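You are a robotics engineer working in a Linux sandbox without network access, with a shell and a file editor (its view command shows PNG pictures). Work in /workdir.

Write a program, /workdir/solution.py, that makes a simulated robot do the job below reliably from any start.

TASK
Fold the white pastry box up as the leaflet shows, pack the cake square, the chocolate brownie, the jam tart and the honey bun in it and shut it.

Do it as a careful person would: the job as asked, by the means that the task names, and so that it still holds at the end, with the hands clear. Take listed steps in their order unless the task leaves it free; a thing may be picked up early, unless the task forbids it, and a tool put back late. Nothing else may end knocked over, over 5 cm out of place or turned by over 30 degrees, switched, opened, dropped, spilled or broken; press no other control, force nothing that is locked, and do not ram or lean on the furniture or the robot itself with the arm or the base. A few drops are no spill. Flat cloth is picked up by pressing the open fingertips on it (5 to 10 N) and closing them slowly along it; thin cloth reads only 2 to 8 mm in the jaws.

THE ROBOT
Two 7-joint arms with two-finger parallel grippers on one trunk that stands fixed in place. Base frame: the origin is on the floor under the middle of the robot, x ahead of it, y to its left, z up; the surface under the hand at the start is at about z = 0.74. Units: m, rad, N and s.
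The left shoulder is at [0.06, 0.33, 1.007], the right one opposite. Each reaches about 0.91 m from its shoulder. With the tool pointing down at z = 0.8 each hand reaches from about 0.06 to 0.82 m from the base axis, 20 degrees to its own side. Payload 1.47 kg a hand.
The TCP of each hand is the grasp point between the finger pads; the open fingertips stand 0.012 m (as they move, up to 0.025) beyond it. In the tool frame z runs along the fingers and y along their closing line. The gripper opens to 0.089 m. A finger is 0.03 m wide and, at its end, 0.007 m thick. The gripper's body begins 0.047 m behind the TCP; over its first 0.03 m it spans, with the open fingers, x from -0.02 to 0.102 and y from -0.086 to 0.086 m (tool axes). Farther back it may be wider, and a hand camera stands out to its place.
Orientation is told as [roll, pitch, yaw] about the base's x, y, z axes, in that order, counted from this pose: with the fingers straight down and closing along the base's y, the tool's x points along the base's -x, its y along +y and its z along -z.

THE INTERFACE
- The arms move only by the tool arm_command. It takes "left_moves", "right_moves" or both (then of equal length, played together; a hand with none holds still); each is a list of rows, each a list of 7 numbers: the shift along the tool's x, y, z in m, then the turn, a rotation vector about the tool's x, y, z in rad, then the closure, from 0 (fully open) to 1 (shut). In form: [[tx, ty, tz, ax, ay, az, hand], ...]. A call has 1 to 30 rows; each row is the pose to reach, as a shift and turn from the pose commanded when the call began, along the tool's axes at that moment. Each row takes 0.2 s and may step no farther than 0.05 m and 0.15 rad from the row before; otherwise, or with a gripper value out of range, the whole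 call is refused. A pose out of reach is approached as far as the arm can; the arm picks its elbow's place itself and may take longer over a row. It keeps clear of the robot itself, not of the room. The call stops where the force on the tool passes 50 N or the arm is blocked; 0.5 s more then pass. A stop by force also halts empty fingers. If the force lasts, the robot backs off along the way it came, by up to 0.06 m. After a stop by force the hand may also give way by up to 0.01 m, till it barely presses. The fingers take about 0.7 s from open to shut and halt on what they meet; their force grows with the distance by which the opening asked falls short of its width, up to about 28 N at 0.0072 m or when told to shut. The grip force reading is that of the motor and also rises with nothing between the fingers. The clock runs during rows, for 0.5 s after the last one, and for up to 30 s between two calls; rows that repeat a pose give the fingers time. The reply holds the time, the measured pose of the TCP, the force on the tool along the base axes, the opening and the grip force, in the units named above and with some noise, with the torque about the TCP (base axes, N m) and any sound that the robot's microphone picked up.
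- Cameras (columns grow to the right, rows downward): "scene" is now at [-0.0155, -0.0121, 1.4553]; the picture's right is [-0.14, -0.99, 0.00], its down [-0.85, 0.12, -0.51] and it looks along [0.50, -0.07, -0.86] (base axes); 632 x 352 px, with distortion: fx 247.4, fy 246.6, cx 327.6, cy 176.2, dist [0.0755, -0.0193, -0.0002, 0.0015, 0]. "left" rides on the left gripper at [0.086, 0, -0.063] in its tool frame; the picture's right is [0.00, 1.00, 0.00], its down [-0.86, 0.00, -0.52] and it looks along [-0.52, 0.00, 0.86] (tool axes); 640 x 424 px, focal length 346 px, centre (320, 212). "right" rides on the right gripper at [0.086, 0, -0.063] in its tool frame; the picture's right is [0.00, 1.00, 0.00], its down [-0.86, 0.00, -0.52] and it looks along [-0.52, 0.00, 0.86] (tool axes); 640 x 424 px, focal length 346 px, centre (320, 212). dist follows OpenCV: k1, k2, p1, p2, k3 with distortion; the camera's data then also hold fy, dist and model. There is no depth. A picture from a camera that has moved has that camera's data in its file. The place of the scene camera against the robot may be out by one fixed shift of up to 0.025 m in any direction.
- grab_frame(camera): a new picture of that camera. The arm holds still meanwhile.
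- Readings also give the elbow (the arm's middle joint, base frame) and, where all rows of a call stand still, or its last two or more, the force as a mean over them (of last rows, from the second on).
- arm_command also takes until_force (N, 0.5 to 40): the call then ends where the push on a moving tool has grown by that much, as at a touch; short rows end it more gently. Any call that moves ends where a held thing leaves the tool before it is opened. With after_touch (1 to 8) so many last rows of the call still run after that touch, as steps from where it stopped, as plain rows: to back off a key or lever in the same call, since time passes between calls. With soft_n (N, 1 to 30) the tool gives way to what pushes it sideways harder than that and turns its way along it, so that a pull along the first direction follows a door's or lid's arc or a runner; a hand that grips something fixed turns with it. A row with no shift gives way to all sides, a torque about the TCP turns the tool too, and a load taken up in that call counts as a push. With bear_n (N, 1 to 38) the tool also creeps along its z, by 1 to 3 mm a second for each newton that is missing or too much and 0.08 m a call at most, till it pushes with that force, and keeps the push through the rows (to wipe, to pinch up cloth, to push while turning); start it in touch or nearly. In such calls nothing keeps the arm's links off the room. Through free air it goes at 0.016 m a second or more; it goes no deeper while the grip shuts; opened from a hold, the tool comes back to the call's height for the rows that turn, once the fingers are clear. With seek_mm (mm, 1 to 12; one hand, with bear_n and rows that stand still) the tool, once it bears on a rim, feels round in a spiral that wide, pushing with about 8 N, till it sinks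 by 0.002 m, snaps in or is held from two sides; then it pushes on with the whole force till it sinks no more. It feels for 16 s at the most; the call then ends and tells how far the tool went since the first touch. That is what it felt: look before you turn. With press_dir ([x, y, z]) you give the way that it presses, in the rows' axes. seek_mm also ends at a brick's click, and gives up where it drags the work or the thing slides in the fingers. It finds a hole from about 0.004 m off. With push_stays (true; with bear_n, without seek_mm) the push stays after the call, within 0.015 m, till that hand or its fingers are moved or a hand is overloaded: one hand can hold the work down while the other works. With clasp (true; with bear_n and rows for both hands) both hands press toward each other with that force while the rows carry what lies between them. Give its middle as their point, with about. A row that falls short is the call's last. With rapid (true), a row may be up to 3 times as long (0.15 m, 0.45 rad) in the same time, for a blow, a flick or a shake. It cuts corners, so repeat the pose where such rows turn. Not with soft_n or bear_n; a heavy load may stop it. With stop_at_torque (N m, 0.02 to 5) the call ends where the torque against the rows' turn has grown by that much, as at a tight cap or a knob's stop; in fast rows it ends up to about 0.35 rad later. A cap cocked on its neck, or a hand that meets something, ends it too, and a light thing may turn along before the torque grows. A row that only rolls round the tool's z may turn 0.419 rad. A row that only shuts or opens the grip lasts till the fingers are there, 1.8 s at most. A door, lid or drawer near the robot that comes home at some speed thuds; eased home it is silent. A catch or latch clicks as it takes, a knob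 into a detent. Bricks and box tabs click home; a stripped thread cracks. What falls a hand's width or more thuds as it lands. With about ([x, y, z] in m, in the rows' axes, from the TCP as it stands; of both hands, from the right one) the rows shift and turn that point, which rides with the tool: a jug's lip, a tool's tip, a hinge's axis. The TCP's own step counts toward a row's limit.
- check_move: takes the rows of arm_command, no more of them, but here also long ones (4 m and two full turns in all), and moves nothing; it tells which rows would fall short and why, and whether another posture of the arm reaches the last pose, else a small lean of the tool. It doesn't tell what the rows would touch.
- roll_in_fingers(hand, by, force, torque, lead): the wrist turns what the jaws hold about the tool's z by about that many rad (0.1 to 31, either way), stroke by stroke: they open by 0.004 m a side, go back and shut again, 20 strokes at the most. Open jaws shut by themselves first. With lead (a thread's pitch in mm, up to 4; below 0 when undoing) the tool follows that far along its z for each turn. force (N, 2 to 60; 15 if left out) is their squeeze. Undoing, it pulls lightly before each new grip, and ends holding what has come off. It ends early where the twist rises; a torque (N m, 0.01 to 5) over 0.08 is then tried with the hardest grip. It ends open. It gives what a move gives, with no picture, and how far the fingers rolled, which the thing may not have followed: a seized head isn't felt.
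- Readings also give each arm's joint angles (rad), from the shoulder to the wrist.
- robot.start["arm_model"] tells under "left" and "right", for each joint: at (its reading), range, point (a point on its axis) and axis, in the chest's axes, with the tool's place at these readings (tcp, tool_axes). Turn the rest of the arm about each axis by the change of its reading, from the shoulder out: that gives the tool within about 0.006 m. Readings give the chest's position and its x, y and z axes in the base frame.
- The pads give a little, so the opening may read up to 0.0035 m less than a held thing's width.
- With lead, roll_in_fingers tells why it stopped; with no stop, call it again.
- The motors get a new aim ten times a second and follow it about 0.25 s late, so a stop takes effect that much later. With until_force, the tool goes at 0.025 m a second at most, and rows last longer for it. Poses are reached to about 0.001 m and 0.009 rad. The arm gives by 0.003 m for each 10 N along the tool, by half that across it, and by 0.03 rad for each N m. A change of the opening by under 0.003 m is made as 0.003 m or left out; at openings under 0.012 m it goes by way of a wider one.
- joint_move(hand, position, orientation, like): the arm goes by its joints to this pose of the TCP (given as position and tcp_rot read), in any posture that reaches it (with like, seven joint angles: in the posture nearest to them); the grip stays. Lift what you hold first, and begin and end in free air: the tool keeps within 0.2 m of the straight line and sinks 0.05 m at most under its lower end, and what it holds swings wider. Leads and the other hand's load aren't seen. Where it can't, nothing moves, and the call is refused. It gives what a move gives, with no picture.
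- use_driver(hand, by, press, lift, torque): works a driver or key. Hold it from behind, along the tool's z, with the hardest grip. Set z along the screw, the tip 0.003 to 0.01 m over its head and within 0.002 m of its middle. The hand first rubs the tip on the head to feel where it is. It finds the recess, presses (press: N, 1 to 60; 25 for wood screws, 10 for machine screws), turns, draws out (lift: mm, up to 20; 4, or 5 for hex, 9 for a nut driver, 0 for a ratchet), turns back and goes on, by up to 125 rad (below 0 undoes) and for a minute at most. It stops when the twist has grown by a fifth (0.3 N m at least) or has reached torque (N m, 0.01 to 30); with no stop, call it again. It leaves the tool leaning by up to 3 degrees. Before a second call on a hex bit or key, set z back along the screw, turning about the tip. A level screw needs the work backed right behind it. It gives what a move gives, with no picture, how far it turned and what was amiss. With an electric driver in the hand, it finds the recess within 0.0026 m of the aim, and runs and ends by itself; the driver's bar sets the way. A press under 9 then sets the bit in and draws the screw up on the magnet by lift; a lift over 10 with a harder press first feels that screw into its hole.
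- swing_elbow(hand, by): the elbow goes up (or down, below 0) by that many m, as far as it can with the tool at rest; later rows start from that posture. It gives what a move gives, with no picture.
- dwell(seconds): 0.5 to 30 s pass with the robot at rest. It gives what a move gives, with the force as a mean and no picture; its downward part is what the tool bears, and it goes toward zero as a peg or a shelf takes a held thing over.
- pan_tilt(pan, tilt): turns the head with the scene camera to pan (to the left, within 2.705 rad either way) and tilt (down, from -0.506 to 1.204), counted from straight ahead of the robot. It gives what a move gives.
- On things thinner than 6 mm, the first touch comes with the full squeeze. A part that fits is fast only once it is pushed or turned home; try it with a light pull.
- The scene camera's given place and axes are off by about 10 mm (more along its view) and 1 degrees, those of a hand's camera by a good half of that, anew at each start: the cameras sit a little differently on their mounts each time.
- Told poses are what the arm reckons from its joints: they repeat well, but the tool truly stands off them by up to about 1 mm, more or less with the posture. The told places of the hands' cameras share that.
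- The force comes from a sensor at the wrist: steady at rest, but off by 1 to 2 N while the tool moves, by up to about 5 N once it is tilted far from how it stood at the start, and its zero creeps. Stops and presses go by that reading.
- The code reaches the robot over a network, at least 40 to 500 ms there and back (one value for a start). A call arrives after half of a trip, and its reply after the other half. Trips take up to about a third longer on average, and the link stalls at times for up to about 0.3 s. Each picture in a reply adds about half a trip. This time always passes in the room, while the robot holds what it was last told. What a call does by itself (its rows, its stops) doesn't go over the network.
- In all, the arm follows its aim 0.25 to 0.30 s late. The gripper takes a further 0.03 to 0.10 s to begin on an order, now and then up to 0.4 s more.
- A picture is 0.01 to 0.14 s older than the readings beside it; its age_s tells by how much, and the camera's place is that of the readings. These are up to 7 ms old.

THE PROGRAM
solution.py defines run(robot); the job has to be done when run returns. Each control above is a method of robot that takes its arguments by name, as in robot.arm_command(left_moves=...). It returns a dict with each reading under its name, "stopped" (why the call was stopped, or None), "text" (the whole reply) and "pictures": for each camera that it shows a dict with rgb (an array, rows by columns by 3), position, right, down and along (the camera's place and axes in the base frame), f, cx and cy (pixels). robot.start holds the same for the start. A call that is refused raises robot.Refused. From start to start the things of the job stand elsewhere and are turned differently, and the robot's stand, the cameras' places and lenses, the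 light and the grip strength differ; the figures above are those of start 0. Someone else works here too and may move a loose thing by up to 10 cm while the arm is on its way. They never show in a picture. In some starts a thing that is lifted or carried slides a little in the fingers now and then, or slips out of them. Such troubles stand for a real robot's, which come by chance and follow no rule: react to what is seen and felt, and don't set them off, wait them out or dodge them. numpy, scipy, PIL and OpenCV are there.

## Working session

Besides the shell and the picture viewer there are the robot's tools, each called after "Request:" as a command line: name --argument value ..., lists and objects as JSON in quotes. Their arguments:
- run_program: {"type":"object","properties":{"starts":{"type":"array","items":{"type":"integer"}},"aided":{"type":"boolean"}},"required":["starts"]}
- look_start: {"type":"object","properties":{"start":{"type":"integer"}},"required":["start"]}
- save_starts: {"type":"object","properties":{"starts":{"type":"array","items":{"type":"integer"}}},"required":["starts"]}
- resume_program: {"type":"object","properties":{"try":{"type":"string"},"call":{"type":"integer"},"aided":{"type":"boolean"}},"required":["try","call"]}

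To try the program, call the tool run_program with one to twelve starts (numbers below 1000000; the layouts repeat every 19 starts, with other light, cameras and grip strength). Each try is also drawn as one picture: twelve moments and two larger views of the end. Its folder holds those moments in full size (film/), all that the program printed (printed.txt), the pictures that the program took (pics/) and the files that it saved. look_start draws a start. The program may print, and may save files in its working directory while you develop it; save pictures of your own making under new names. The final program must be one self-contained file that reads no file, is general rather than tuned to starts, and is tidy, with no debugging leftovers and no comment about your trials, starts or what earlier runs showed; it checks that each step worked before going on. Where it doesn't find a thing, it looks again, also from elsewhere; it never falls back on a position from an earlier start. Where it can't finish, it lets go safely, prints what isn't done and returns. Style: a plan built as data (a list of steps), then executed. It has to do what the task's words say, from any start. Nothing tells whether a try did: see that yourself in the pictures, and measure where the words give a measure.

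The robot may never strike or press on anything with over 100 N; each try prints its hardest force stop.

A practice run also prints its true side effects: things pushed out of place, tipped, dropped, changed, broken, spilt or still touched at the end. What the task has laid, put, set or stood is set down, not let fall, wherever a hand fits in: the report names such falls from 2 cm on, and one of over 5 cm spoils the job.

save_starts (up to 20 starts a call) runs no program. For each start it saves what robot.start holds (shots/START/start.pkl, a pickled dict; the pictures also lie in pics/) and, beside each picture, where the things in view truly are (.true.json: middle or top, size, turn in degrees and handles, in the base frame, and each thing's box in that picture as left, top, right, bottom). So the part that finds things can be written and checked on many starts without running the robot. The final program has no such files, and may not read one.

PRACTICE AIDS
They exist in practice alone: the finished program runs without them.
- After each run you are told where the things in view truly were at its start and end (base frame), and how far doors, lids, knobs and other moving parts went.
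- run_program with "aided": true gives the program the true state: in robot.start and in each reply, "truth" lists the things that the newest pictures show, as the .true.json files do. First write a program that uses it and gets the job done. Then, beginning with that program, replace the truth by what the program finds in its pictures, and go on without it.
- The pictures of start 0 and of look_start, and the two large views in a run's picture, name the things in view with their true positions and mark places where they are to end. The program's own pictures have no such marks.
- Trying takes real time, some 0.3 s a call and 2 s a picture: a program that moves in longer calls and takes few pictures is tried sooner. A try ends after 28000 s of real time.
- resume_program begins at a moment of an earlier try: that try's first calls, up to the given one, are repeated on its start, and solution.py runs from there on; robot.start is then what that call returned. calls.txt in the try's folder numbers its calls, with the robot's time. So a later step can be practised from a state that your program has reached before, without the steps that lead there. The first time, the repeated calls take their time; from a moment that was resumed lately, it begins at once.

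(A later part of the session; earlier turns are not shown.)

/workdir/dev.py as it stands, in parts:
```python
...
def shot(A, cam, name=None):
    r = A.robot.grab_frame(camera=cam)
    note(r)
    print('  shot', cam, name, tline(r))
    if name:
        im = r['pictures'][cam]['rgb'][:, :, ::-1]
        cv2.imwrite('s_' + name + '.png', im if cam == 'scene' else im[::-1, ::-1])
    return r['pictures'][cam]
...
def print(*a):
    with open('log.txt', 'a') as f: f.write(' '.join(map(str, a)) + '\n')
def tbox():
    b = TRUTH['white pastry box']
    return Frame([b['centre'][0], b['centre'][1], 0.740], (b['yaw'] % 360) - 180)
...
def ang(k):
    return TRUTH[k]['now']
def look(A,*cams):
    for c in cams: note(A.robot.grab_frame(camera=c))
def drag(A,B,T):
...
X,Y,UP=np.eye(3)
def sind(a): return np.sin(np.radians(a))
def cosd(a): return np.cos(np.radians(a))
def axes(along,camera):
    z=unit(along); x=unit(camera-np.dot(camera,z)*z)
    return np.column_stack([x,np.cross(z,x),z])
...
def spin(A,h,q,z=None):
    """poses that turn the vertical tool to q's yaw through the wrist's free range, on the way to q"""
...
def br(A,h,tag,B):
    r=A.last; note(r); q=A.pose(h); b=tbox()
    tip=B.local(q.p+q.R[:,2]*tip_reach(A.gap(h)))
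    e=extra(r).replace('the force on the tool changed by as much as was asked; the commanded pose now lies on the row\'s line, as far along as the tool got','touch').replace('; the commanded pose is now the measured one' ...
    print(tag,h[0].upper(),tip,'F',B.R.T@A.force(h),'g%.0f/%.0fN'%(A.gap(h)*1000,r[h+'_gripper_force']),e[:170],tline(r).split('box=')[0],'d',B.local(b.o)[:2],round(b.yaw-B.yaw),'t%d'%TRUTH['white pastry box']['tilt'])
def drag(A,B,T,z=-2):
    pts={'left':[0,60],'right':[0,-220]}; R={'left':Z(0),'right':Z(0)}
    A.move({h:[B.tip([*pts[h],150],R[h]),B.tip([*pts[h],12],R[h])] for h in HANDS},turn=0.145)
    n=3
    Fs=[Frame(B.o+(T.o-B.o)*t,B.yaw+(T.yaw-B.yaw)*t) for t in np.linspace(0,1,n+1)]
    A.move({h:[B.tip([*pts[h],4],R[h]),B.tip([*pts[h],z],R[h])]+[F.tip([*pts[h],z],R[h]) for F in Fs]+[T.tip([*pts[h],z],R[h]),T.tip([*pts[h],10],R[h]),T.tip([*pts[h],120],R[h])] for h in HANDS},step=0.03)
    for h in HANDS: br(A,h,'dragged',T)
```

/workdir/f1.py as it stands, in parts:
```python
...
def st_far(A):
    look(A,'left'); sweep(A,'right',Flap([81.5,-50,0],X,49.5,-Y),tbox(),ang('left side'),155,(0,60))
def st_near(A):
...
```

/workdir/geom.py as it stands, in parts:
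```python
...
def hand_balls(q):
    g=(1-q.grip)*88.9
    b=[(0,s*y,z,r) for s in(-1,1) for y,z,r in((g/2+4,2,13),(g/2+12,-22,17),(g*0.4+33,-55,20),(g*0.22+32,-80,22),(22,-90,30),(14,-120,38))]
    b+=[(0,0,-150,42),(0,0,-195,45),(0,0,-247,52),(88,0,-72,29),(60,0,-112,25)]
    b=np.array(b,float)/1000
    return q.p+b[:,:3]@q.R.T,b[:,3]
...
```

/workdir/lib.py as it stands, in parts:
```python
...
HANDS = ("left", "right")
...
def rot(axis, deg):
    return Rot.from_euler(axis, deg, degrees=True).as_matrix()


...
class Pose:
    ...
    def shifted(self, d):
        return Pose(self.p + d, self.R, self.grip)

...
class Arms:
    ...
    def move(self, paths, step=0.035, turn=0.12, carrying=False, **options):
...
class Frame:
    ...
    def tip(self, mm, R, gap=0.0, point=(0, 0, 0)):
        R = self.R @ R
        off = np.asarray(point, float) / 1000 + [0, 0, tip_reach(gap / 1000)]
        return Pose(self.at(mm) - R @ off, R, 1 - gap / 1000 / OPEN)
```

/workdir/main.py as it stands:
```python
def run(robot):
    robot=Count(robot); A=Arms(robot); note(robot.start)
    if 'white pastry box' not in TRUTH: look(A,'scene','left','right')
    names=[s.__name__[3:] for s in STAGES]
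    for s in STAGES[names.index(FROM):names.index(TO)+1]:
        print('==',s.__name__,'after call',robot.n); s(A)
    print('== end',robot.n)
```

```bash
cd /workdir && cat > f2.py <<'E'
class Count:
    def __init__(s,r): s.r=r; s.n=0; s.start=r.start
    def __getattr__(s,k):
        f=getattr(s.r,k)
        if not callable(f) or k=='Refused': return f
        def g(**a):
            s.n+=1; return f(**a)
        return g
SIDE={'left':1,'right':-1}
def tool(h,lean=0,out=X,tilt=25):
    """fingers down; body leant toward `out` (about the y axis) and tilted toward the hand's own side; camera on top"""
    s=SIDE[h]
    return axes(-(cosd(tilt)*(cosd(lean)*UP+sind(lean)*out)+sind(tilt)*s*Y),-s*Y)
def at(B,p,R,gap=0,pad=None,ask=None,low=False):
    side=0 if pad is None else np.sign(R[:,1]@pad)
    pt=np.array([0,side*gap/2,0.])
    if low: pt[0]=-15*np.clip(R[2,0]*10,-1,1)
    q=B.tip(p,R,gap,pt)
    if ask is not None: q.grip=1-ask/88.9
    return q
def holder(B,h,xy,z,R=None):
    return at(B,[*xy,z],tool(h) if R is None else R,low=True)
def goto(A,T,**kw):
    A.move({h:spin(A,h,q) for h,q in T.items()},turn=0.145,step=0.045,**kw)
def rise(A,h,dz=0.1): A.move({h:A.aim[h].shifted([0,0,dz])})
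def up(q,mm): return q.shifted([0,0,mm/1000])
def hold(A,B,h,xy,R=None,z=-5):
    A.move({h:[holder(B,h,xy,v,R) for v in (20,6,z)]}); br(A,h,'hold',B)
def st_drag(A):
    B=tbox(); T=np.array([0.205+0.131-0.016,B.o[1]-0.005,0.74])
    drag(A,B,Frame(B.o+(T-B.o)*1.22,-0.2*B.yaw))
def st_lever(A):
    look(A,'scene'); B=tbox(); y=30
    Rh=tool('right',14); H=lambda z: holder(B,'right',(106,-25),z,Rh)
    def K(b,inter,lean=12,gap=80,h=9,ask=None):
        r=212.5-inter; R=tool('left',lean,-X); d=-UP*cosd(lean)+X*sind(lean)
        return at(B,np.array([81.5-r*cosd(b),y,r*sind(b)])+d*h,R,gap,-X,ask)
    def N(b,lean,r=24,gap=3,ask=0):
        d=-UP*cosd(lean)+X*sind(lean)
        return at(B,np.array([83.5-163*cosd(b),y,1.5+163*sind(b)])-d*r,tool('left',lean,-X),gap,None,ask)
    goto(A,{'left':up(K(0,-6),100),'right':H(100)})
    A.move({'left':[up(K(0,-6),20),K(0,-6),K(0,-6)],'right':[H(15),H(4),H(-4)]})
    for h in HANDS: br(A,h,'placed',B)
    A.move({'left':[K(0,0),K(0,4),K(0,5),K(8,6),K(16,7,gap=70),K(25,8,gap=60),K(35,8,gap=50),K(45,8,15,gap=40),K(55,7,18,gap=30,h=12),K(63,5,22,gap=24,h=20)]}); br(A,'left','63',B); br(A,'right','63',B)
    A.move({'left':[N(63,24,gap=12,ask=12),N(63,24),N(63,24),N(63,24)]}); br(A,'left','pinch',B)
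    away=holder(B,'right',(90,-190),130,Rh)
    A.move({'left':[N(50,20),N(38,15),N(25,10),N(12,5),N(0,0),N(0,-10)],'right':[H(-3),H(1),H(18),H(60),H(100),away]}); br(A,'left','down',B)
    A.move({'left':[N(0,-48)]*8}); br(A,'left','over',B)
    A.move({'left':[N(0,10),N(0,10,gap=30,ask=30),N(0,10,gap=40,ask=40),N(0,10,gap=40,ask=40),N(0,10,100,gap=40,ask=40)]}); br(A,'left','free',B)
def sweep(A,B,h,c,o,L,phi0,top,wait=8):
    """c hinge point, o outward (along x)"""
    depth=min(12,L*sind(phi0)-8); c=np.array(c,float)
    def P(a,z,lean,gap): return at(B,c+o*a+UP*z,tool(h,lean,o),gap,o)
    def edge(phi,inter,lean,gap):
        a=(L-inter)*cosd(phi)+1.5*sind(phi); z=1.5+(L-inter)*sind(phi)-1.5*cosd(phi)
        return P(a-depth*sind(lean),z-depth*cosd(lean),lean,gap)
    def face(phi,lean,gap,r=L-8):
        return at(B,c+o*(r*cosd(phi)+1.5*sind(phi))+UP*(1.5+r*sind(phi)-1.5*cosd(phi)),tool(h,lean,o),gap,o,low=True)
    ph=np.linspace(phi0,80,5)
    path=[edge(phi0,-7,18,50),edge(phi0,4,18,50)]+[edge(p,4,l,g) for p,l,g in zip(ph[1:],(18,15,10,5),(45,40,35,30))]
    path+=[face(p,0,28) for p in np.linspace(100,top,5)]
    back=path[:-6:-1]+[face(75,0,35),up(face(75,0,35),70)]
    return path+[path[-1]]*wait,back
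def st_far(A):
    look(A,'left'); B=tbox()
    path,back=sweep(A,B,'right',[81.5,-45,0],X,49.5,ang('left side'),152)
    Rh=tool('left',0)
    goto(A,{'right':up(path[0],80),'left':holder(B,'left',(-10,78),90,Rh)})
    A.move({'right':[up(path[0],20),path[0],path[0]],'left':[holder(B,'left',(-10,78),z,Rh) for z in (15,5,-6)]}); br(A,'left','hold',B)
    A.move({'right':path},step=0.02); br(A,'right','top',B)
    A.move({'right':back},step=0.02); br(A,'right','rest',B)
    A.move({'left':holder(B,'left',(-10,100),100,Rh)})
def ear(B,h,sx,sy,top=150,z=20,r=38):
    R=tool(h); s=(48-z)/-R[2,2]
    C=np.array([R@[a*15,b*w,-d] for a in(-1,1) for b in(-1,1) for d,w in((0,4),(s,11))])[:,:2]
    def P(a,extra=0):
        e=np.array([-sx*sind(a),sy*cosd(a)]); n=np.array([sx*cosd(a),sy*sind(a)])
        d=C@n; w=np.exp(-(d-d.min())/2); c=w@C/w.sum()
        p=np.array([sx*83,sy*83.2])+e*(r-c@e)+n*(1.5+extra-d.min())
        return at(B,[*p,z],R)
    return [P(10,32)]+[P(a) for a in np.linspace(10,top,9)],[P(a) for a in (130,110,90,70)]
def fold_ear(A,B,h,sx,sy):
    path,back=ear(B,h,sx,sy)
    goto(A,{h:up(path[0],60)})
    A.move({h:path+[path[-1]]*3},step=0.02); br(A,h,'ear top',B)
    A.move({h:back+[up(back[-1],60)]},step=0.03); br(A,h,'ear rest',B)
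def st_ears(A):
    look(A,'left'); B=tbox()
    goto(A,{'right':holder(B,'right',(45,-235),90)}); hold(A,B,'right',(45,-235))
    fold_ear(A,B,'left',1,1); fold_ear(A,B,'left',-1,1); fold_ear(A,B,'left',-1,-1)
    shot(A,'left','ears3')
    rise(A,'right'); B=tbox()
    goto(A,{'left':holder(B,'left',(0,115),90)}); hold(A,B,'left',(0,115))
    fold_ear(A,B,'right',1,-1); rise(A,'left'); shot(A,'right','ears4')
STAGES=[st_drag,st_lever,st_far,st_ears]
E
./mk lever ears f2.py && python3 sim.py 17 box=0.32,-0.17,0 Ls=27 Rs=55; python3 sim.py 16 box=0.345,-0.295,0 Ls=27;  python3 sim.py 7 box=0.425,-0.2,0 Ls=27; python3 sim.py 6 box=0.32,-0.02,0 Ls=27
```

```text
== st_lever after call 0
== st_far after call 0
   st_far 70 hh=-4@12/20
   st_far 71 hh=-4@1/10
== st_ears after call 0
== end 0
== st_lever after call 0
   st_lever 44 Lh-Ra=-0@10/10
   st_lever 45 Lh-Ra=1@1/4
   st_lever 47 Lh-Ra=11@1/12
== st_far after call 0
   st_far 70 hh=-4@12/20
   st_far 71 hh=-4@1/10
== st_ears after call 0
== end 0
== st_lever after call 0
== st_far after call 0
   st_far 70 hh=-4@12/20
   st_far 71 hh=-4@1/10
== st_ears after call 0
== end 0
== st_lever after call 0
   st_lever 41 ikl=-2603@12/12
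   st_lever 42 ikl=-2732@4/5
   st_lever 44 ikl=-2727@1/10
   st_lever 45 ikl=-2542@3/4
   st_lever 47 ikl=-2587@12/12
   st_lever 48 ikl=-3073@10/13
   st_lever 49 ikl=-2961@1/15
== st_far after call 0
   st_far 68 ikl=-2581@1/4
   st_far 69 ikl=-2422@5/5
   st_far 70 hh=-4@12/20
   st_far 71 hh=-4@1/10
   st_far 72 ikl=-2362@1/4
== st_ears after call 0
   fold_ear 84 ikl=-2324@4/4
   fold_ear 85 ikl=-2580@13/16
   fold_ear 86 ikl=-2468@1/6
   fold_ear 84 ikl=-2121@1/4
   fold_ear 85 ikl=-2381@14/16
   fold_ear 86 ikl=-2287@1/6
   fold_ear 84 ikl=-4024@7/7
   fold_ear 85 ikl=-4012@1/16
   fold_ear 86 ikl=-3673@6/6
   st_ears 93 ikl=-3403@1/6
   hold 28 ikl=-2220@1/4
   st_ears 94 ikl=-2303@3/3
== end 0
```

```bash
cd /workdir && sed -i 's/(-10,78)/(-30,78)/g; s/(-10,100)/(-30,100)/' f2.py && ./mk lever ears f2.py && python3 sim.py 17 box=0.32,-0.17,0 Ls=27 Rs=55
```

```text
== st_lever after call 0
== st_far after call 0
== st_ears after call 0
== end 0
```

Request:
resume_program --try "026_start17" --call 2 --aided true

```text
start 17: the program ran to its end; ended at 86 s after 35 calls; force stops 0; side effects: none; picture: runs/027_start17/film.png
truly, at the start (base frame, m): white pastry box middle [0.383, -0.165, 0.741], turned -176.0 degrees; cake square middle [0.535, 0.1, 0.752], turned 143.0 degrees; white pastry box inside top [0.383, -0.167, 0.743], turned -176.0 degrees; chocolate brownie middle [0.423, 0.258, 0.751], turned 101.0 degrees; jam tart middle [0.279, 0.058, 0.75], turned 169.0 degrees; honey bun middle [0.369, 0.143, 0.752], turned 29.0 degrees; box leaflet middle [0.647, -0.187, 0.873], turned -85.0 degrees; white pastry box back wall middle [0.39, -0.276, 0.741], turned to -0.0 degrees (shut 90.0, open 0.0); white pastry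 box left back ear middle [0.496, -0.269, 0.741], turned to 0.0 degrees (shut 90.0, open 0.0); white pastry box left side middle [0.489, -0.158, 0.741], turned to 0.0 degrees (shut 90.0, open 0.0); white pastry box right back ear middle [0.285, -0.282, 0.741], turned to 0.0 degrees (shut 90.0, open 0.0); white pastry box lid middle [0.397, -0.382, 0.741], turned to 0.0 degrees (shut 90.0, open 0.0); white pastry box left lid wing middle [0.493, -0.379, 0.741], turned to 0.0 degrees (shut 90.0, open 0.0); white pastry box right side middle [0.277, -0.172, 0.741], turned to 0.0 degrees (shut 90.0, open 0.0); white pastry box front wall middle [0.376, -0.054, 0.741], turned to -0.0 degrees (shut 90.0, open 0.0); white pastry box left front ear middle [0.482, -0.046, 0.741], turned to -0.0 degrees (shut 90.0, open 0.0)
truly, at the end (base frame, m): white pastry box middle [0.314, -0.172, 0.742], turned -180.0 degrees; white pastry box inside top [0.314, -0.174, 0.743], turned -180.0 degrees; chocolate brownie middle [0.423, 0.258, 0.751], turned 101.0 degrees; jam tart middle [0.279, 0.058, 0.75], turned 169.0 degrees; honey bun middle [0.369, 0.143, 0.752], turned 29.0 degrees; white pastry box left back ear middle [0.377, -0.262, 0.773], turned to 76.9 degrees (shut 90.0, open 0.0); white pastry box right front ear middle [0.252, -0.08, 0.773], turned to 72.6 degrees (shut 90.0, open 0.0); white pastry box back wall middle [0.314, -0.284, 0.743], turned to 2.4 degrees (shut 90.0, open 0.0); white pastry box front wall middle [0.314, -0.061, 0.742], turned to -0.0 degrees (shut 90.0, open 0.0); white pastry box wall top middle [0.314, -0.033, 0.742], turned to 0.4 degrees (shut 90.0, open 0.0); white pastry box inner wall middle [0.314, -0.006, 0.742], turned to 0.1 degrees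 (shut 90.0, open 0.0); white pastry box right back ear middle [0.25, -0.265, 0.773], turned to 70.5 degrees (shut 90.0, open 0.0); white pastry box lid middle [0.314, -0.389, 0.746], turned to -1.0 degrees (shut 90.0, open 0.0); white pastry box left lid wing middle [0.41, -0.393, 0.746], turned to 1.4 degrees (shut 90.0, open 0.0); white pastry box left side middle [0.403, -0.172, 0.765], turned to 73.5 degrees (shut 90.0, open 0.0); white pastry box right side middle [0.225, -0.172, 0.765], turned to 72.6 degrees (shut 90.0, open 0.0)
truly, parts that move: white pastry box back wall turns from 90 (shut) to 0 (open) degrees: -0 at the start, -0 to 23.7 on the way, 2.4 at the end; white pastry box left back ear turns from 90 (shut) to 0 (open) degrees: 0 at the start, -14 to 147.1 on the way, 76.9 at the end; white pastry box left side turns from 90 (shut) to 0 (open) degrees: 0 at the start, 0 to 141.3 on the way, 73.5 at the end; white pastry box right back ear turns from 90 (shut) to 0 (open) degrees: 0 at the start, -4.8 to 135.2 on the way, 70.5 at the end; white pastry box lid turns from 90 (shut) to 0 (open) degrees: 0 at the start, -2 to 0 on the way, -1 at the end; white pastry box left lid wing turns from 90 (shut) to 0 (open) degrees: 0 at the start, 0 to 1.4 on the way, 1.4 at the end; white pastry box right side turns from 90 (shut) to 0 (open) degrees: 0 at the start, 0 to 137 on the way, 72.6 at the end; white pastry box front wall turns from 90 (shut) to 0 (open) degrees: -0 at the start, -0.5 to 1.1 on the way, -0 at the end
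```

```bash
cd /workdir && cut -c1-220 runs/027_start17/log.txt; ./mont 27 2 1
```

```text
== st_lever after call 0
placed L [-96.4  29.6   0.6] F [0.2 0.1 2.8] g80/1N    d [0. 0.] 0 t0
placed R [108.  -11.    8.9] F [-3.4 -2.5 20.5] g0/18N    d [0. 0.] 0 t0
63 L [  1.8  28.7 169.3] F [-4.9  0.6  1.1] g24/2N  Ls=53 Rs=10 fw=1 bw=24  d [43.  0.] -1 t58
63 R [112.7 -11.6  10.8] F [ 1.4 -2.5 23.6] g0/18N  Ls=53 Rs=10 fw=1 bw=24  d [43.  0.] -1 t58
pinch L [ -4.4  28.6 167.6] F [-5.1  2.4  2.2] g3/21N  Ls=53 Rs=7 fw=1 bw=24  d [45.  0.] -1 t60
down L [-75.4  29.8  25.7] F [ 0.4 -0.4  0.9] g3/21N  Ls=27 Rs=98 Rbe=-5 fw=1 bw=6 lid=-1 Lw=1  d [3. 2.] 0 t1
over L [-61.4  30.1  17.2] F [0.3 0.3 1.2] g3/21N  Ls=27 Rs=137 Rfe=-3 Rbe=-4 bw=3 Lw=1  d [4. 2.] 0 t0
free L [-96.6  30.   99.5] F [0.1 0.  0.1] g40/0N  Rs=74 Rfe=-1 Rbe=-1 bw=3 lid=-1 Lw=1  d [1. 2.] 0 t0
== st_far after call 8
hold L [-30.1  62.6   9.3] F [-4.6  5.7 21.1] g0/18N  Ls=27 Rs=74 Rfe=-1 bw=3 Lw=1  d [0. 0.] 0 t0
top R [ 34.9 -31.6  33. ] F [ 2.2 -0.4  9. ] g28/2N  Ls=141 Rs=74 Lfe=-14 Rfe=-1 Lbe=-14 Rbe=-1 bw=3  d [-1. -2.] -1 t0
rest R [ 76.6 -31.6 118. ] F [ 0.4 -0.4 -0.3] g34/0N  Ls=77 Rs=74 Lfe=-1 Rfe=-1 Lbe=-1 Rbe=-1 bw=3  d [-1. -2.] -1 t0
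== st_ears after call 14
hold R [  45.3 -220.9    8.6] F [-5.1  1.2 25.7] g0/18N  Rfe=-1 Lbe=-1 bw=4 Lw=1 flap=1  d [0. 0.] 0 t4
ear top L [55.6 58.4 19.8] F [-0.8  0.1  0.3] g0/20N  Ls=67 Lfe=155 Lbe=-1 fw=-0 bw=3 Lw=1 flap=1  d [-6.  -1.1] 1 t3
ear rest L [ 50.2 111.2  79.4] F [ 0.2 -0.1  0.4] g0/20N  Lfe=84 Lbe=-1 fw=-0 bw=2 Lw=1 flap=1  d [-6.  -1.1] 1 t2
ear top L [-55.2  58.5  20.3] F [0.6 0.4 0.2] g0/19N  Rs=73 Lfe=84 Rfe=138 Lbe=-1 fw=-0 Lw=1 flap=1  d [-6.  -1.1] 1 t3
ear rest L [-50.3 111.5  79.5] F [ 0.  -0.3  0.1] g0/20N  Lfe=84 Rfe=73 Lbe=-1 fw=-0 bw=2 Lw=1 flap=1  d [-6.  -1.1] 1 t2
ear top L [-51.7 -77.9  20.1] F [ 0.3 -0.1  0.1] g0/19N  Ls=67 Rs=75 Rfe=73 Lbe=-1 Rbe=135 Lw=1 flap=1  d [-5.  -1.1] 1 t0
ear rest L [ -58.6 -123.9   79. ] F [ 0.  -0.3  0.1] g0/20N  Ls=67 Rs=73 Rfe=73 Lbe=-1 Rbe=71 bw=0 Lw=1 flap=1  d [-5.  -1.1] 1 t1
  shot left ears3 Ls=67 Rs=73 Lfe=84 Rfe=73 Lbe=-1 Rbe=71 bw=0 Lw=1 flap=1 box=[0.314, -0.172, 0.742] -180.0 tilt 1
hold L [-0.1 99.4  8.9] F [-4.3  5.7 20.7] g0/18N  Ls=67 Rs=73 Lfe=84 Rfe=73 lid=-1 Lw=1 flap=1  d [ 0. -1.] 0 t0
ear top R [ 55.7 -58.6  20.2] F [ 0.  -0.7  0. ] g0/17N  Ls=74 Rs=73 Lfe=84 Rfe=73 Lbe=147 Rbe=71 bw=2  d [ 0. -1.] 0 t0
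ear rest R [  50.6 -111.4   80.5] F [ 0.2 -0.4 -0.3] g0/17N  Ls=74 Rs=73 Lfe=84 Rfe=73 Lbe=77 Rbe=71 bw=2  d [ 0. -1.] 0 t0
  shot right ears4 Lfe=84 Rfe=73 Lbe=77 Rbe=70 bw=2 lid=-1 Lw=1 box=[0.314, -0.172, 0.742] -180.0 tilt 0
== end 35
```

View /workdir/v/a.png

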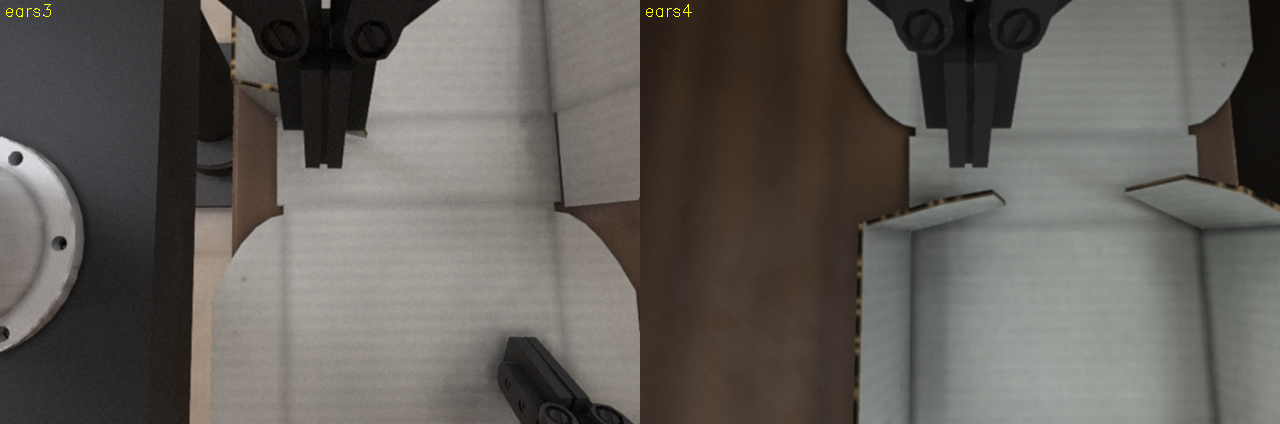

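```bash
cd /workdir
python3 - <<'E'
s=open('/workdir/f2.py').read()
s=s.replace("STAGES=[st_drag,st_lever,st_far,st_ears]\n",'''def about(B,q,c,axis,deg):
    R=B.R@rot(axis,deg)@B.R.T; o=B.at(c)
    return Pose(o+R@(q.p-o),R@q.R,q.grip)
def side_grip(B,h,sx,y,phi,r=22,gap=3,ask=0):
    d=X*sx*cosd(phi)+UP*sind(phi)
    return at(B,np.array([81.5*sx,y,1.5])+d*r,tool(h,90-phi,X*sx),gap,None,ask)
def st_pitch(A):
    look(A,'left'); B=tbox(); h='right'
    G=lambda **k: side_grip(B,h,1,50,76,**k)
    goto(A,{h:G(r=90,gap=40,ask=40),'left':at(B,[-40,260,160],tool('left'))})
    A.move({h:[G(gap=40,ask=40),G(gap=15,ask=15),G(),G(),G()]}); br(A,h,'pinch',B)
    P=lambda a: up(about(B,G(),[0,86.6,0],'x',-a),1)
    A.move({h:[P(a) for a in (8,16,24,32,42,42,42)]}); br(A,h,'pitch',B); print('  M',A.last[h+'_moment']); shot(A,'scene','pitch')
    A.move({h:[P(a) for a in (30,20,10,0)]+[G(gap=30,ask=30),G(gap=40,ask=40),G(gap=40,ask=40),G(r=90,gap=40,ask=40)]}); br(A,h,'free',B)
def ytool(lean,cam=-X): return axes(-UP*cosd(lean)-Y*sind(lean),cam)
def u(a): return Y*cosd(a)+UP*sind(a)
FH=np.array([0,86.6,1.5])
def st_front(A):
    look(A,'left'); B=tbox(); a0=ang('front wall'); L=102; h='left'
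    def E(a,inter,lean,gap,depth=12):
        R=ytool(lean); return at(B,FH+u(a)*(L-inter)+R[:,2]*depth,R,gap,Y)
    def N(a,b,gap=3,ask=0,r=22):
        return at(B,FH+u(a)*49.2+u((a+b)/2)*6.6+u(b)*r,ytool(90-b),gap,None,ask)
    Rh=ytool(-25,X)
    goto(A,{h:up(E(a0,-9,22,50),80),'right':holder(B,'right',(0,-30),90,Rh)})
    A.move({h:[up(E(a0,-9,22,50),20),E(a0,-9,22,50),E(a0,-9,22,50)],'right':[holder(B,'right',(0,-30),z,Rh) for z in (15,5,-4)]}); br(A,'right','hold',B)
    A.move({h:[E(a0,3,22,50),E(25,3,22,50),E(35,3,22,45),E(45,3,25,40),E(55,4,25,35,14),E(62,4,26,26,22),N(62,62,12,12),N(62,62),N(62,62),N(62,62)]},step=0.02); br(A,h,'pinched',B); shot(A,'scene','pinched')
    A.move({'right':[holder(B,'right',(0,-40),70,Rh),holder(B,'right',(60,-260),150,Rh)]})
    A.move({h:[N(45,62),N(30,70),N(15,85),N(3,100)]}); br(A,h,'100',B)
    A.move({h:[N(3,130)]*4}); br(A,h,'130',B); shot(A,'scene','130')
    A.move({h:[N(10,90),N(15,85),N(15,85,30,30),N(15,85,40,40),N(15,85,40,40),N(15,85,40,40,r=100)]}); br(A,h,'free',B); shot(A,'left','free')
STAGES=[st_drag,st_lever,st_far,st_ears,st_pitch,st_front]
''')
open('/workdir/f2.py','w').write(s)
E
./mk pitch front f2.py && python3 sim.py 17 box=0.315,-0.17,0 fw=15
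```

```text
== st_pitch after call 0
  M [0.0, 0.0, 0.0]
== st_front after call 0
   st_front 124 ikl=-1157@5/8
   st_front 125 ikl=-846@1/13
== end 0
```

Request:
resume_program --try "027_start17" --call 35 --aided true

```text
start 17: the program ran to its end; ended at 119 s after 17 calls; force stops 0; side effects: none; picture: runs/028_start17/film.png
truly, at the start (base frame, m): white pastry box middle [0.383, -0.165, 0.741], turned -176.0 degrees; cake square middle [0.535, 0.1, 0.752], turned 143.0 degrees; white pastry box inside top [0.383, -0.167, 0.743], turned -176.0 degrees; chocolate brownie middle [0.423, 0.258, 0.751], turned 101.0 degrees; jam tart middle [0.279, 0.058, 0.75], turned 169.0 degrees; honey bun middle [0.369, 0.143, 0.752], turned 29.0 degrees; box leaflet middle [0.647, -0.187, 0.873], turned -85.0 degrees; white pastry box back wall middle [0.39, -0.276, 0.741], turned to -0.0 degrees (shut 90.0, open 0.0); white pastry box left back ear middle [0.496, -0.269, 0.741], turned to 0.0 degrees (shut 90.0, open 0.0); white pastry box left side middle [0.489, -0.158, 0.741], turned to 0.0 degrees (shut 90.0, open 0.0); white pastry box right back ear middle [0.285, -0.282, 0.741], turned to 0.0 degrees (shut 90.0, open 0.0); white pastry box lid middle [0.397, -0.382, 0.741], turned to 0.0 degrees (shut 90.0, open 0.0); white pastry box left lid wing middle [0.493, -0.379, 0.741], turned to 0.0 degrees (shut 90.0, open 0.0); white pastry box right side middle [0.277, -0.172, 0.741], turned to 0.0 degrees (shut 90.0, open 0.0); white pastry box front wall middle [0.376, -0.054, 0.741], turned to -0.0 degrees (shut 90.0, open 0.0); white pastry box left front ear middle [0.482, -0.046, 0.741], turned to -0.0 degrees (shut 90.0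, open 0.0)
truly, at the end (base frame, m): white pastry box middle [0.314, -0.172, 0.741], turned 180.0 degrees; cake square middle [0.535, 0.1, 0.752], turned 143.0 degrees; white pastry box inside top [0.314, -0.173, 0.743], turned 180.0 degrees; chocolate brownie middle [0.423, 0.258, 0.751], turned 101.0 degrees; jam tart middle [0.279, 0.058, 0.75], turned 169.0 degrees; honey bun middle [0.369, 0.143, 0.752], turned 29.0 degrees; white pastry box inner wall middle [0.314, -0.024, 0.783], turned to 47.2 degrees (shut 90.0, open 0.0); white pastry box wall top middle [0.314, -0.036, 0.76], turned to 1.4 degrees (shut 90.0, open 0.0); white pastry box front wall middle [0.314, -0.062, 0.75], turned to 20.2 degrees (shut 90.0, open 0.0); white pastry box right front ear middle [0.25, -0.079, 0.774], turned to 72.2 degrees (shut 90.0, open 0.0); white pastry box left front ear middle [0.373, -0.085, 0.772], turned to 83.4 degrees (shut 90.0, open 0.0); white pastry box left lid wing middle [0.409, -0.392, 0.748], turned to 1.4 degrees (shut 90.0, open 0.0); white pastry box lid flap middle [0.313, -0.49, 0.75], turned to 0.7 degrees (shut 90.0, open 0.0); white pastry box lid middle [0.313, -0.389, 0.747], turned to -2.0 degrees (shut 90.0, open 0.0); white pastry box left side middle [0.401, -0.172, 0.765], turned to 75.9 degrees (shut 90.0, open 0.0); white pastry box right side middle [0.223, -0.171, 0.765], turned to 69.1 degrees (shut 90.0, open 0.0)
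truly, parts that move: white pastry box back wall turns from 90 (shut) to 0 (open) degrees: -0 at the start, -0 to 23.7 on the way, 3.5 at the end; white pastry box left back ear turns from 90 (shut) to 0 (open) degrees: 0 at the start, -14 to 147.1 on the way, 76.8 at the end; white pastry box left side turns from 90 (shut) to 0 (open) degrees: 0 at the start, 0 to 141.3 on the way, 75.9 at the end; white pastry box right back ear turns from 90 (shut) to 0 (open) degrees: 0 at the start, -4.8 to 135.2 on the way, 70.4 at the end; white pastry box lid turns from 90 (shut) to 0 (open) degrees: 0 at the start, -2 to 0 on the way, -2 at the end; white pastry box left lid wing turns from 90 (shut) to 0 (open) degrees: 0 at the start, 0 to 1.4 on the way, 1.4 at the end; white pastry box right side turns from 90 (shut) to 0 (open) degrees: 0 at the start, 0 to 137 on the way, 69.1 at the end; white pastry box front wall turns from 90 (shut) to 0 (open) degrees: -0 at the start, -0.5 to 56.1 on the way, 20.2 at the end
```

```bash
cd /workdir && cut -c1-220 runs/028_start17/log.txt; CROP=250,90,280 ./mont 28 2 1
```

```text
== st_pitch after call 0
pinch R [86.8 49.6 22.9] F [ 0.4 -0.7  1.4] g3/21N  Ls=76 Rs=73 Lfe=84 Rfe=72 Lbe=77 Rbe=70 bw=2  d [-1.  2.] 0 t0
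pitch R [87.8 74.4 43.8] F [-0.6 -1.   4.6] g3/21N  Ls=75 Rs=73 Lfe=84 Rfe=72 Lbe=77 Rbe=70 fw=42 wt=1 bw=3  d [ 0. 25.] 0 t42
  M [0.07, 0.1, 0.02]
  shot scene pitch Ls=75 Rs=73 Lfe=84 Rfe=72 Lbe=77 Rbe=70 fw=42 wt=1 bw=3 Lw=1 box=[0.314, -0.148, 0.799] -180.0 tilt 42
free R [103.7  49.3  89. ] F [ 1.  -0.7  0. ] g40/0N  Ls=76 Rs=73 Lfe=84 Rfe=72 Lbe=77 Rbe=70 fw=18 wt=1 bw=4 Lw=1  d [-1.  2.] 0 t0
== st_front after call 6
hold R [  0.3 -29.5   3.2] F [-10.6  -1.2  36.1] g0/19N  Ls=76 Rs=73 Lfe=84 Rfe=72 Lbe=77 Rbe=70 fw=18 wt=1 bw=4 lid=-2  d [1. 1.] 0 t0
pinched L [ -0.5 125.   63. ] F [1.  0.1 0.5] g3/21N  Ls=76 Rs=69 Lfe=84 Rfe=74 Lbe=77 Rbe=70 fw=56 wt=4 iw=2 bw=4 lid=-2  d [2. 1.] 0 t0
  shot scene pinched Ls=76 Rs=69 Lfe=84 Rfe=74 Lbe=77 Rbe=70 fw=56 wt=4 iw=3 bw=4 box=[0.315, -0.17, 0.741] -180.0 tilt 0
100 L [  0.2 137.   24.3] F [0.6 1.1 3. ] g3/21N  Ls=76 Rs=69 Lfe=83 Rfe=72 fw=6 wt=11 iw=84 lid=-2 Lw=1 flap=1  d [ 2. -1.] 0 t0
130 L [ -0.1 134.5  22.9] F [0.2 0.2 2.8] g3/21N left hand out of reach, approached as far as the arm can: row 2 (row 2: joint 1 at its end (1 is at the shoulder); short by 0.004 m and 0.087 rad) Ls=76 Rs=69 Lfe=83 Rfe=7
  shot scene 130 Ls=76 Rs=69 Lfe=83 Rfe=72 fw=5 wt=10 iw=93 lid=-2 Lw=1 flap=1 box=[0.313, -0.172, 0.741] 180.0 tilt 0
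free L [  1.  147.2 117.9] F [0.  0.5 0.2] g40/0N  Ls=76 Rs=69 Lfe=83 Rfe=72 fw=20 wt=1 iw=47 lid=-2 Lw=1 flap=1  d [ 1. -1.] 0 t0
  shot left free Ls=76 Rs=69 Lfe=83 Rfe=72 fw=20 wt=1 iw=47 lid=-2 Lw=1 flap=1 box=[0.314, -0.172, 0.741] 180.0 tilt 0
== end 17
```

```bash
cd /workdir && sed -n '124,125p' f2.py | cut -c1-100; sed -i 's/def ytool(lean,cam=-X)/def ytool(lean,cam=X)/' f2.py; ./mk pitch front f2.py && python3 sim.py 17 box=0.315,-0.17,0 fw=18
```

```text
    A.move({h:[N(3,130)]*4}); br(A,h,'130',B); shot(A,'scene','130')
    A.move({h:[N(10,90),N(15,85),N(15,85,30,30),N(15,85,40,40),N(15,85,40,40),N(15,85,40,40,r=100)]}
== st_pitch after call 0
  M [0.0, 0.0, 0.0]
== st_front after call 0
== end 0
```

View /workdir/v/a.png

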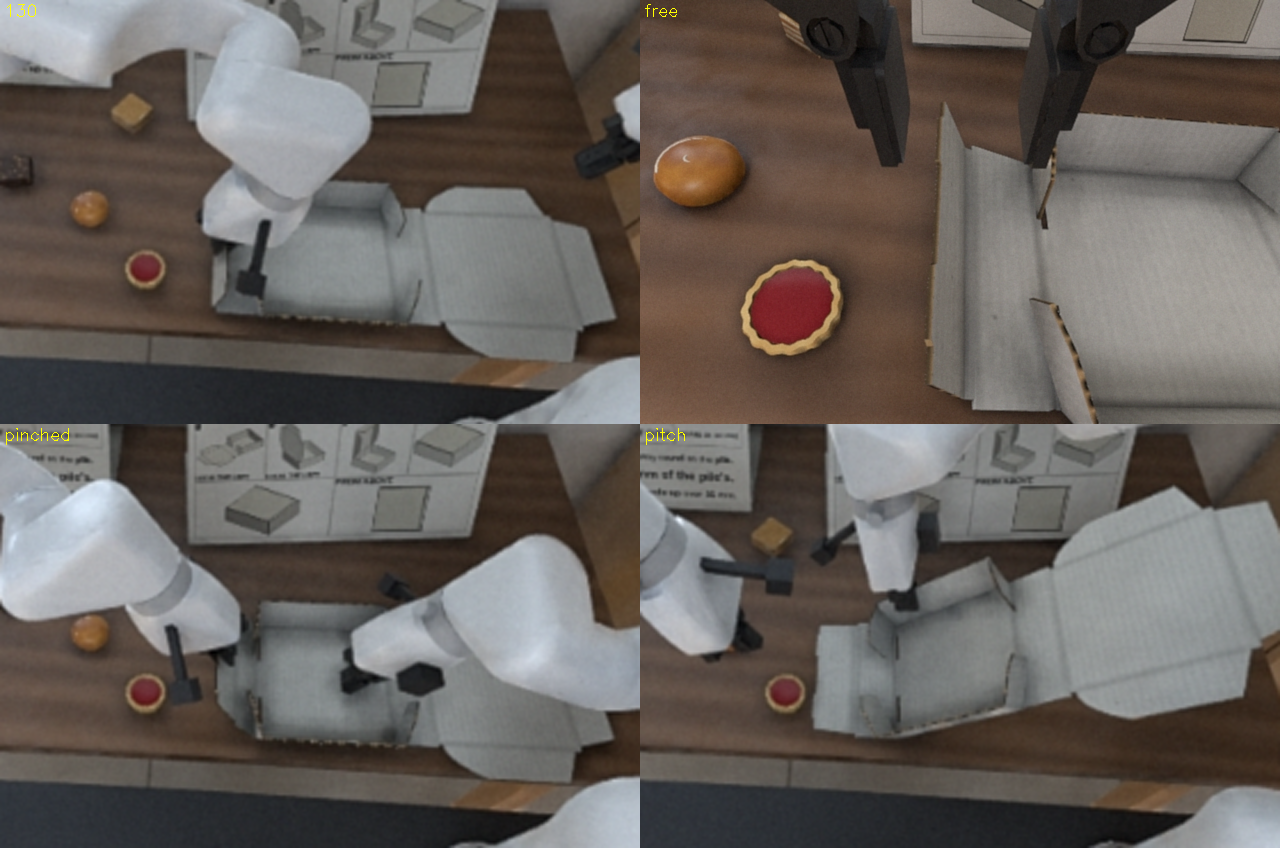

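```bash
cd /workdir
python3 - <<'E'
s=open('/workdir/geom.py').read()
s=s.replace("(60,0,-112,25)]","(60,0,-112,25),(-48,0,-125,22)]"); open('/workdir/geom.py','w').write(s)
s=open('/workdir/f2.py').read()
i=s.index("    A.move({h:[N(45,62),N(30,70)")
s=s[:i]+'''    A.move({h:[N(45,62),N(30,70),N(15,85),N(3,100),N(3,132),N(3,132),N(3,132)]}); br(A,h,'132',B)
    A.move({h:[N(20,100),N(25,95),N(25,95,30,30),N(25,95,40,40),N(25,95,40,40),N(25,95,40,40,r=100)]}); br(A,h,'free',B)
def st_tuck(A):
    look(A,'left'); B=tbox(); a0=ang('front wall'); h='left'
    def E(a,inter,lean,gap,depth=12,L=58):
        R=ytool(lean); return at(B,FH+u(a)*(L-inter)+R[:,2]*depth,R,gap,Y)
    def W(a,r,lean,gap,ask=None):
        return at(B,FH+u(a)*r+u(a-90)*1.5,ytool(lean),gap,Y,ask)
    Rh=ytool(-25,X)
    goto(A,{h:up(E(a0,-9,22,70),80),'right':holder(B,'right',(0,-70),90,Rh)})
    A.move({h:[up(E(a0,-9,22,70),20),E(a0,-9,22,70),E(a0,-9,22,70)],'right':[holder(B,'right',(0,-70),z,Rh) for z in (15,5,-1)]}); br(A,'right','hold',B)
    A.move({h:[E(a0,2,22,70),E(35,2,25,70),E(50,2,30,70),E(65,2,35,70),W(78,46,40,70)]},step=0.02); br(A,h,'78',B); shot(A,h,'t1')
    A.move({h:[W(88,46,40,70),W(88,46,40,40),W(88,46,40,40)]},step=0.02); br(A,h,'88',B); shot(A,h,'t2')
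    A.move({h:[W(88,44,20,40),W(88,40,5,38)]},step=0.01); br(A,h,'40',B); shot(A,h,'t3')
    A.move({h:[W(89,30,0,32),W(89,25,0,25)]},step=0.005); br(A,h,'25',B); shot(A,h,'t4')
    A.move({h:[W(90,22,0,18),W(90,20,0,12),W(90,20,0,9,0),W(90,20,0,9,0),W(90,20,0,9,0)]},step=0.005); br(A,h,'shut',B); shot(A,h,'t5')
    A.move({h:[W(90,20,0,30).shifted(B.R@Y*0.008)]*3+[W(90,100,0,30).shifted(B.R@Y*0.008)]}); br(A,h,'free',B); shot(A,h,'t6')
STAGES=[st_drag,st_lever,st_far,st_ears,st_pitch,st_front,st_tuck]
'''
s=s.replace("for z in (15,5,-4)]}); br(A,'right','hold',B)\n    A.move({h:[E(a0,3,22,50)","for z in (15,5,-1)]}); br(A,'right','hold',B)\n    A.move({h:[E(a0,3,22,50)").replace("; shot(A,'scene','pinched')","")
open('/workdir/f2.py','w').write(s)
E
./mk front tuck f2.py && python3 sim.py 17 box=0.315,-0.17,0 fw=18
```

```text
== st_front after call 0
== st_tuck after call 0
== end 0
```

Request:
resume_program --try "028_start17" --call 6 --aided true

```text
start 17: the program ran to its end; ended at 49 s after 22 calls; force stops 9, the hardest at 76 N; side effects: bake box left front ear is still touched; picture: runs/029_start17/film.png
truly, at the start (base frame, m): white pastry box middle [0.383, -0.165, 0.741], turned -176.0 degrees; cake square middle [0.535, 0.1, 0.752], turned 143.0 degrees; white pastry box inside top [0.383, -0.167, 0.743], turned -176.0 degrees; chocolate brownie middle [0.423, 0.258, 0.751], turned 101.0 degrees; jam tart middle [0.279, 0.058, 0.75], turned 169.0 degrees; honey bun middle [0.369, 0.143, 0.752], turned 29.0 degrees; box leaflet middle [0.647, -0.187, 0.873], turned -85.0 degrees; white pastry box back wall middle [0.39, -0.276, 0.741], turned to -0.0 degrees (shut 90.0, open 0.0); white pastry box left back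 ear middle [0.496, -0.269, 0.741], turned to 0.0 degrees (shut 90.0, open 0.0); white pastry box left side middle [0.489, -0.158, 0.741], turned to 0.0 degrees (shut 90.0, open 0.0); white pastry box right back ear middle [0.285, -0.282, 0.741], turned to 0.0 degrees (shut 90.0, open 0.0); white pastry box lid middle [0.397, -0.382, 0.741], turned to 0.0 degrees (shut 90.0, open 0.0); white pastry box left lid wing middle [0.493, -0.379, 0.741], turned to 0.0 degrees (shut 90.0, open 0.0); white pastry box right side middle [0.277, -0.172, 0.741], turned to 0.0 degrees (shut 90.0, open 0.0); white pastry box front wall middle [0.376, -0.054, 0.741], turned to -0.0 degrees (shut 90.0, open 0.0); white pastry box left front ear middle [0.482, -0.046, 0.741], turned to -0.0 degrees (shut 90.0, open 0.0)
truly, at the end (base frame, m): white pastry box middle [0.316, -0.138, 0.763], turned 61.0 degrees; cake square middle [0.535, 0.1, 0.752], turned 143.0 degrees; white pastry box inside top [0.317, -0.139, 0.762], turned 61.0 degrees; chocolate brownie middle [0.423, 0.258, 0.751], turned 101.0 degrees; jam tart middle [0.279, 0.058, 0.75], turned 169.0 degrees; honey bun middle [0.369, 0.143, 0.752], turned 29.0 degrees; white pastry box back wall middle [0.413, -0.19, 0.769], turned to -14.5 degrees (shut 90.0, open 0.0); white pastry box lid middle [0.506, -0.235, 0.793], turned to 0.6 degrees (shut 90.0, open 0.0); white pastry box right back ear middle [0.46, -0.106, 0.756], turned to 3.6 degrees (shut 90.0, open 0.0); white pastry box left lid wing middle [0.463, -0.317, 0.818], turned to -1.3 degrees (shut 90.0, open 0.0); white pastry box left back ear middle [0.369, -0.269, 0.761], turned to 5.3 degrees (shut 90.0, open 0.0); white pastry box right lid wing middle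 [0.554, -0.155, 0.769], turned to -1.3 degrees (shut 90.0, open 0.0); white pastry box right side middle [0.363, -0.052, 0.758], turned to -54.6 degrees (shut 90.0, open 0.0); white pastry box lid flap middle [0.595, -0.278, 0.816], turned to -1.1 degrees (shut 90.0, open 0.0); white pastry box left side middle [0.271, -0.217, 0.763], turned to 75.4 degrees (shut 90.0, open 0.0); white pastry box right front ear middle [0.265, 0.001, 0.761], turned to -4.5 degrees (shut 90.0, open 0.0)
truly, parts that move: white pastry box back wall turns from 90 (shut) to 0 (open) degrees: -0 at the start, -42.8 to 23.5 on the way, -14.5 at the end; white pastry box left back ear turns from 90 (shut) to 0 (open) degrees: 0 at the start, -1.4 to 24.5 on the way, 5.3 at the end; white pastry box left side turns from 90 (shut) to 0 (open) degrees: 0 at the start, 0 to 135.3 on the way, 75.4 at the end; white pastry box right back ear turns from 90 (shut) to 0 (open) degrees: 0 at the start, -0.5 to 24.1 on the way, 3.6 at the end; white pastry box lid turns from 90 (shut) to 0 (open) degrees: 0 at the start, -4.9 to 0.6 on the way, 0.6 at the end; white pastry box left lid wing turns from 90 (shut) to 0 (open) degrees: 0 at the start, -1.3 to 1.4 on the way, -1.3 at the end; white pastry box right side turns from 90 (shut) to 0 (open) degrees: 0 at the start, -103.4 to 35.6 on the way, -54.6 at the end; white pastry box front wall turns from 90 (shut) to 0 (open) degrees: -0 at the start, -13.1 to 55.2 on the way, -0.6 at the end
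```

```bash
cd /workdir && grep -v shot runs/029_start17/log.txt | cut -c1-220; ./mont 29 3 0.7; head -12 runs/029_start17/calls.txt
```

```text
== st_front after call 0
hold R [ 40.4 -23.3  61.8] F [ 3.  -0.7 -0.2] g0/19N stops so far: 2, the hardest at 65 N | stopped in row 4 (left hand): the force on the tool passed its limit at 60 N (the readings are from after the stop) Ls=70 Rs=8 R
pinched L [-14.7 103.8 150.2] F [-2.4  2.4  5. ] g50/5N stops so far: 3, the hardest at 75 N | stopped in row 3 (left hand): the force on the tool passed its limit at 75 N (the readings are from after the stop) Ls=70 Rs=
132 L [ -1.6  99.5 146.4] F [0.2 0.5 7.6] g25/18N stops so far: 4, the hardest at 75 N | stopped in row 4 (left hand): the force on the tool passed its limit at 64 N (the readings are from after the stop) Ls=70 Rs=25 Lfe
free L [  7.4  92.3 143. ] F [ 0.5 -0.1  5.6] g21/21N stops so far: 5, the hardest at 75 N | stopped in row 5 (left hand): the force on the tool passed its limit at 64 N (the readings are from after the stop) Ls=77 Rs=14
== st_tuck after call 7
hold R [  5.1 -67.8  68.4] F [-0.7  2.9 -0.7] g0/20N stops so far: 6, the hardest at 76 N | stopped in row 3 (left hand): the force on the tool passed its limit at 76 N (the readings are from after the stop) Ls=85 Rs=31 
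78 L [ 15.6  86.6 151.1] F [ 0.1 -0.2  4.3] g70/0N stops so far: 7, the hardest at 76 N | stopped in row 4 (left hand): the force on the tool passed its limit at 64 N (the readings are from after the stop) Ls=89 Rs=28 Lf
88 L [ 21.   80.6 151. ] F [-0.4  0.3  4.4] g73/1N stops so far: 8, the hardest at 76 N | stopped in row 4 (left hand): the force on the tool passed its limit at 62 N (the readings are from after the stop) Ls=90 Rs=36 Lf
40 L [ 30.4  81.1 141.5] F [-0.5 -0.3  4. ] g40/1N stops so far: 9, the hardest at 76 N | stopped in row 6 (left hand): the force on the tool passed its limit at 58 N (the readings are from after the stop) Ls=106 Rs=5 Lf
25 L [ 6.7 67.8 40.7] F [-3.5 -1.7 19.9] g36/23N stops so far: 9, the hardest at 76 N Ls=135 Rs=-88 Lfe=3 Rfe=-5 Lbe=-1 Rbe=12 fw=-2 iw=1 bw=-38  d [ 32.2 -19.7] -113 t173
shut L [ 1.3 80.7 22.9] F [-3.6 -1.2  5.4] g16/21N stops so far: 9, the hardest at 76 N Ls=94 Rs=-103 Lfe=18 Rfe=-4 Lbe=6 Rbe=24 fw=-1 bw=-43  d [ 18.4 -12.1] -116 t164
free L [  1.7  80.3 100.5] F [-0.   0.3  0.6] g30/0N stops so far: 9, the hardest at 76 N Ls=77 Rs=-55 Rfe=-4 Lbe=5 Rbe=6 bw=-23 lid=-2 Lw=-1 Rw=-1 flap=-1  d [-97.5 -38.4] -111 t166
== end 22
1 3.5 s arm_command
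2 7.3 s arm_command
3 7.5 s grab_frame
4 11.0 s arm_command
5 12.8 s arm_command
6 15.8 s arm_command
7 16.0 s grab_frame
8 19.0 s arm_command
9 20.3 s arm_command
10 21.7 s arm_command
11 24.6 s arm_command
12 26.1 s arm_command
```

```bash
cd /workdir
sed -n '34,43p' runs/028_start17/calls.txt
sed -i 's|echo "FROM,TO=.\$f.,.\$t."|echo "FROM,TO,AT='"'"'$f'"'"','"'"'$t'"'"',${AT:-0}"|' mk; cat mk
sed -i 's/robot=Count(robot);/robot=Count(robot); robot.n=AT;/' main.py
AT=41 ./mk front tuck f2.py; tail -12 solution.py
```

```text
34 82.3 s arm_command
35 84.3 s arm_command
36 84.5 s grab_frame
37 86.4 s arm_command
38 89.2 s arm_command
39 92.4 s arm_command
40 92.6 s grab_frame
41 96.5 s arm_command
42 96.7 s grab_frame
43 100.6 s arm_command
#!/bin/bash
# mk FROM TO files...
cd /workdir; f=$1; t=$2; shift 2; (cat lib.py dev.py geom.py "$@"; echo "FROM,TO,AT='$f','$t',${AT:-0}"; cat main.py) > solution.py; python3 -m py_compile solution.py
    A.move({h:[W(89,30,0,32),W(89,25,0,25)]},step=0.005); br(A,h,'25',B); shot(A,h,'t4')
    A.move({h:[W(90,22,0,18),W(90,20,0,12),W(90,20,0,9,0),W(90,20,0,9,0),W(90,20,0,9,0)]},step=0.005); br(A,h,'shut',B); shot(A,h,'t5')
    A.move({h:[W(90,20,0,30).shifted(B.R@Y*0.008)]*3+[W(90,100,0,30).shifted(B.R@Y*0.008)]}); br(A,h,'free',B); shot(A,h,'t6')
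STAGES=[st_drag,st_lever,st_far,st_ears,st_pitch,st_front,st_tuck]
FROM,TO,AT='front','tuck',41
def run(robot):
    robot=Count(robot); robot.n=AT; A=Arms(robot); note(robot.start)
    if 'white pastry box' not in TRUTH: look(A,'scene','left','right')
    names=[s.__name__[3:] for s in STAGES]
    for s in STAGES[names.index(FROM):names.index(TO)+1]:
        print('==',s.__name__,'after call',robot.n); s(A)
    print('== end',robot.n)
```

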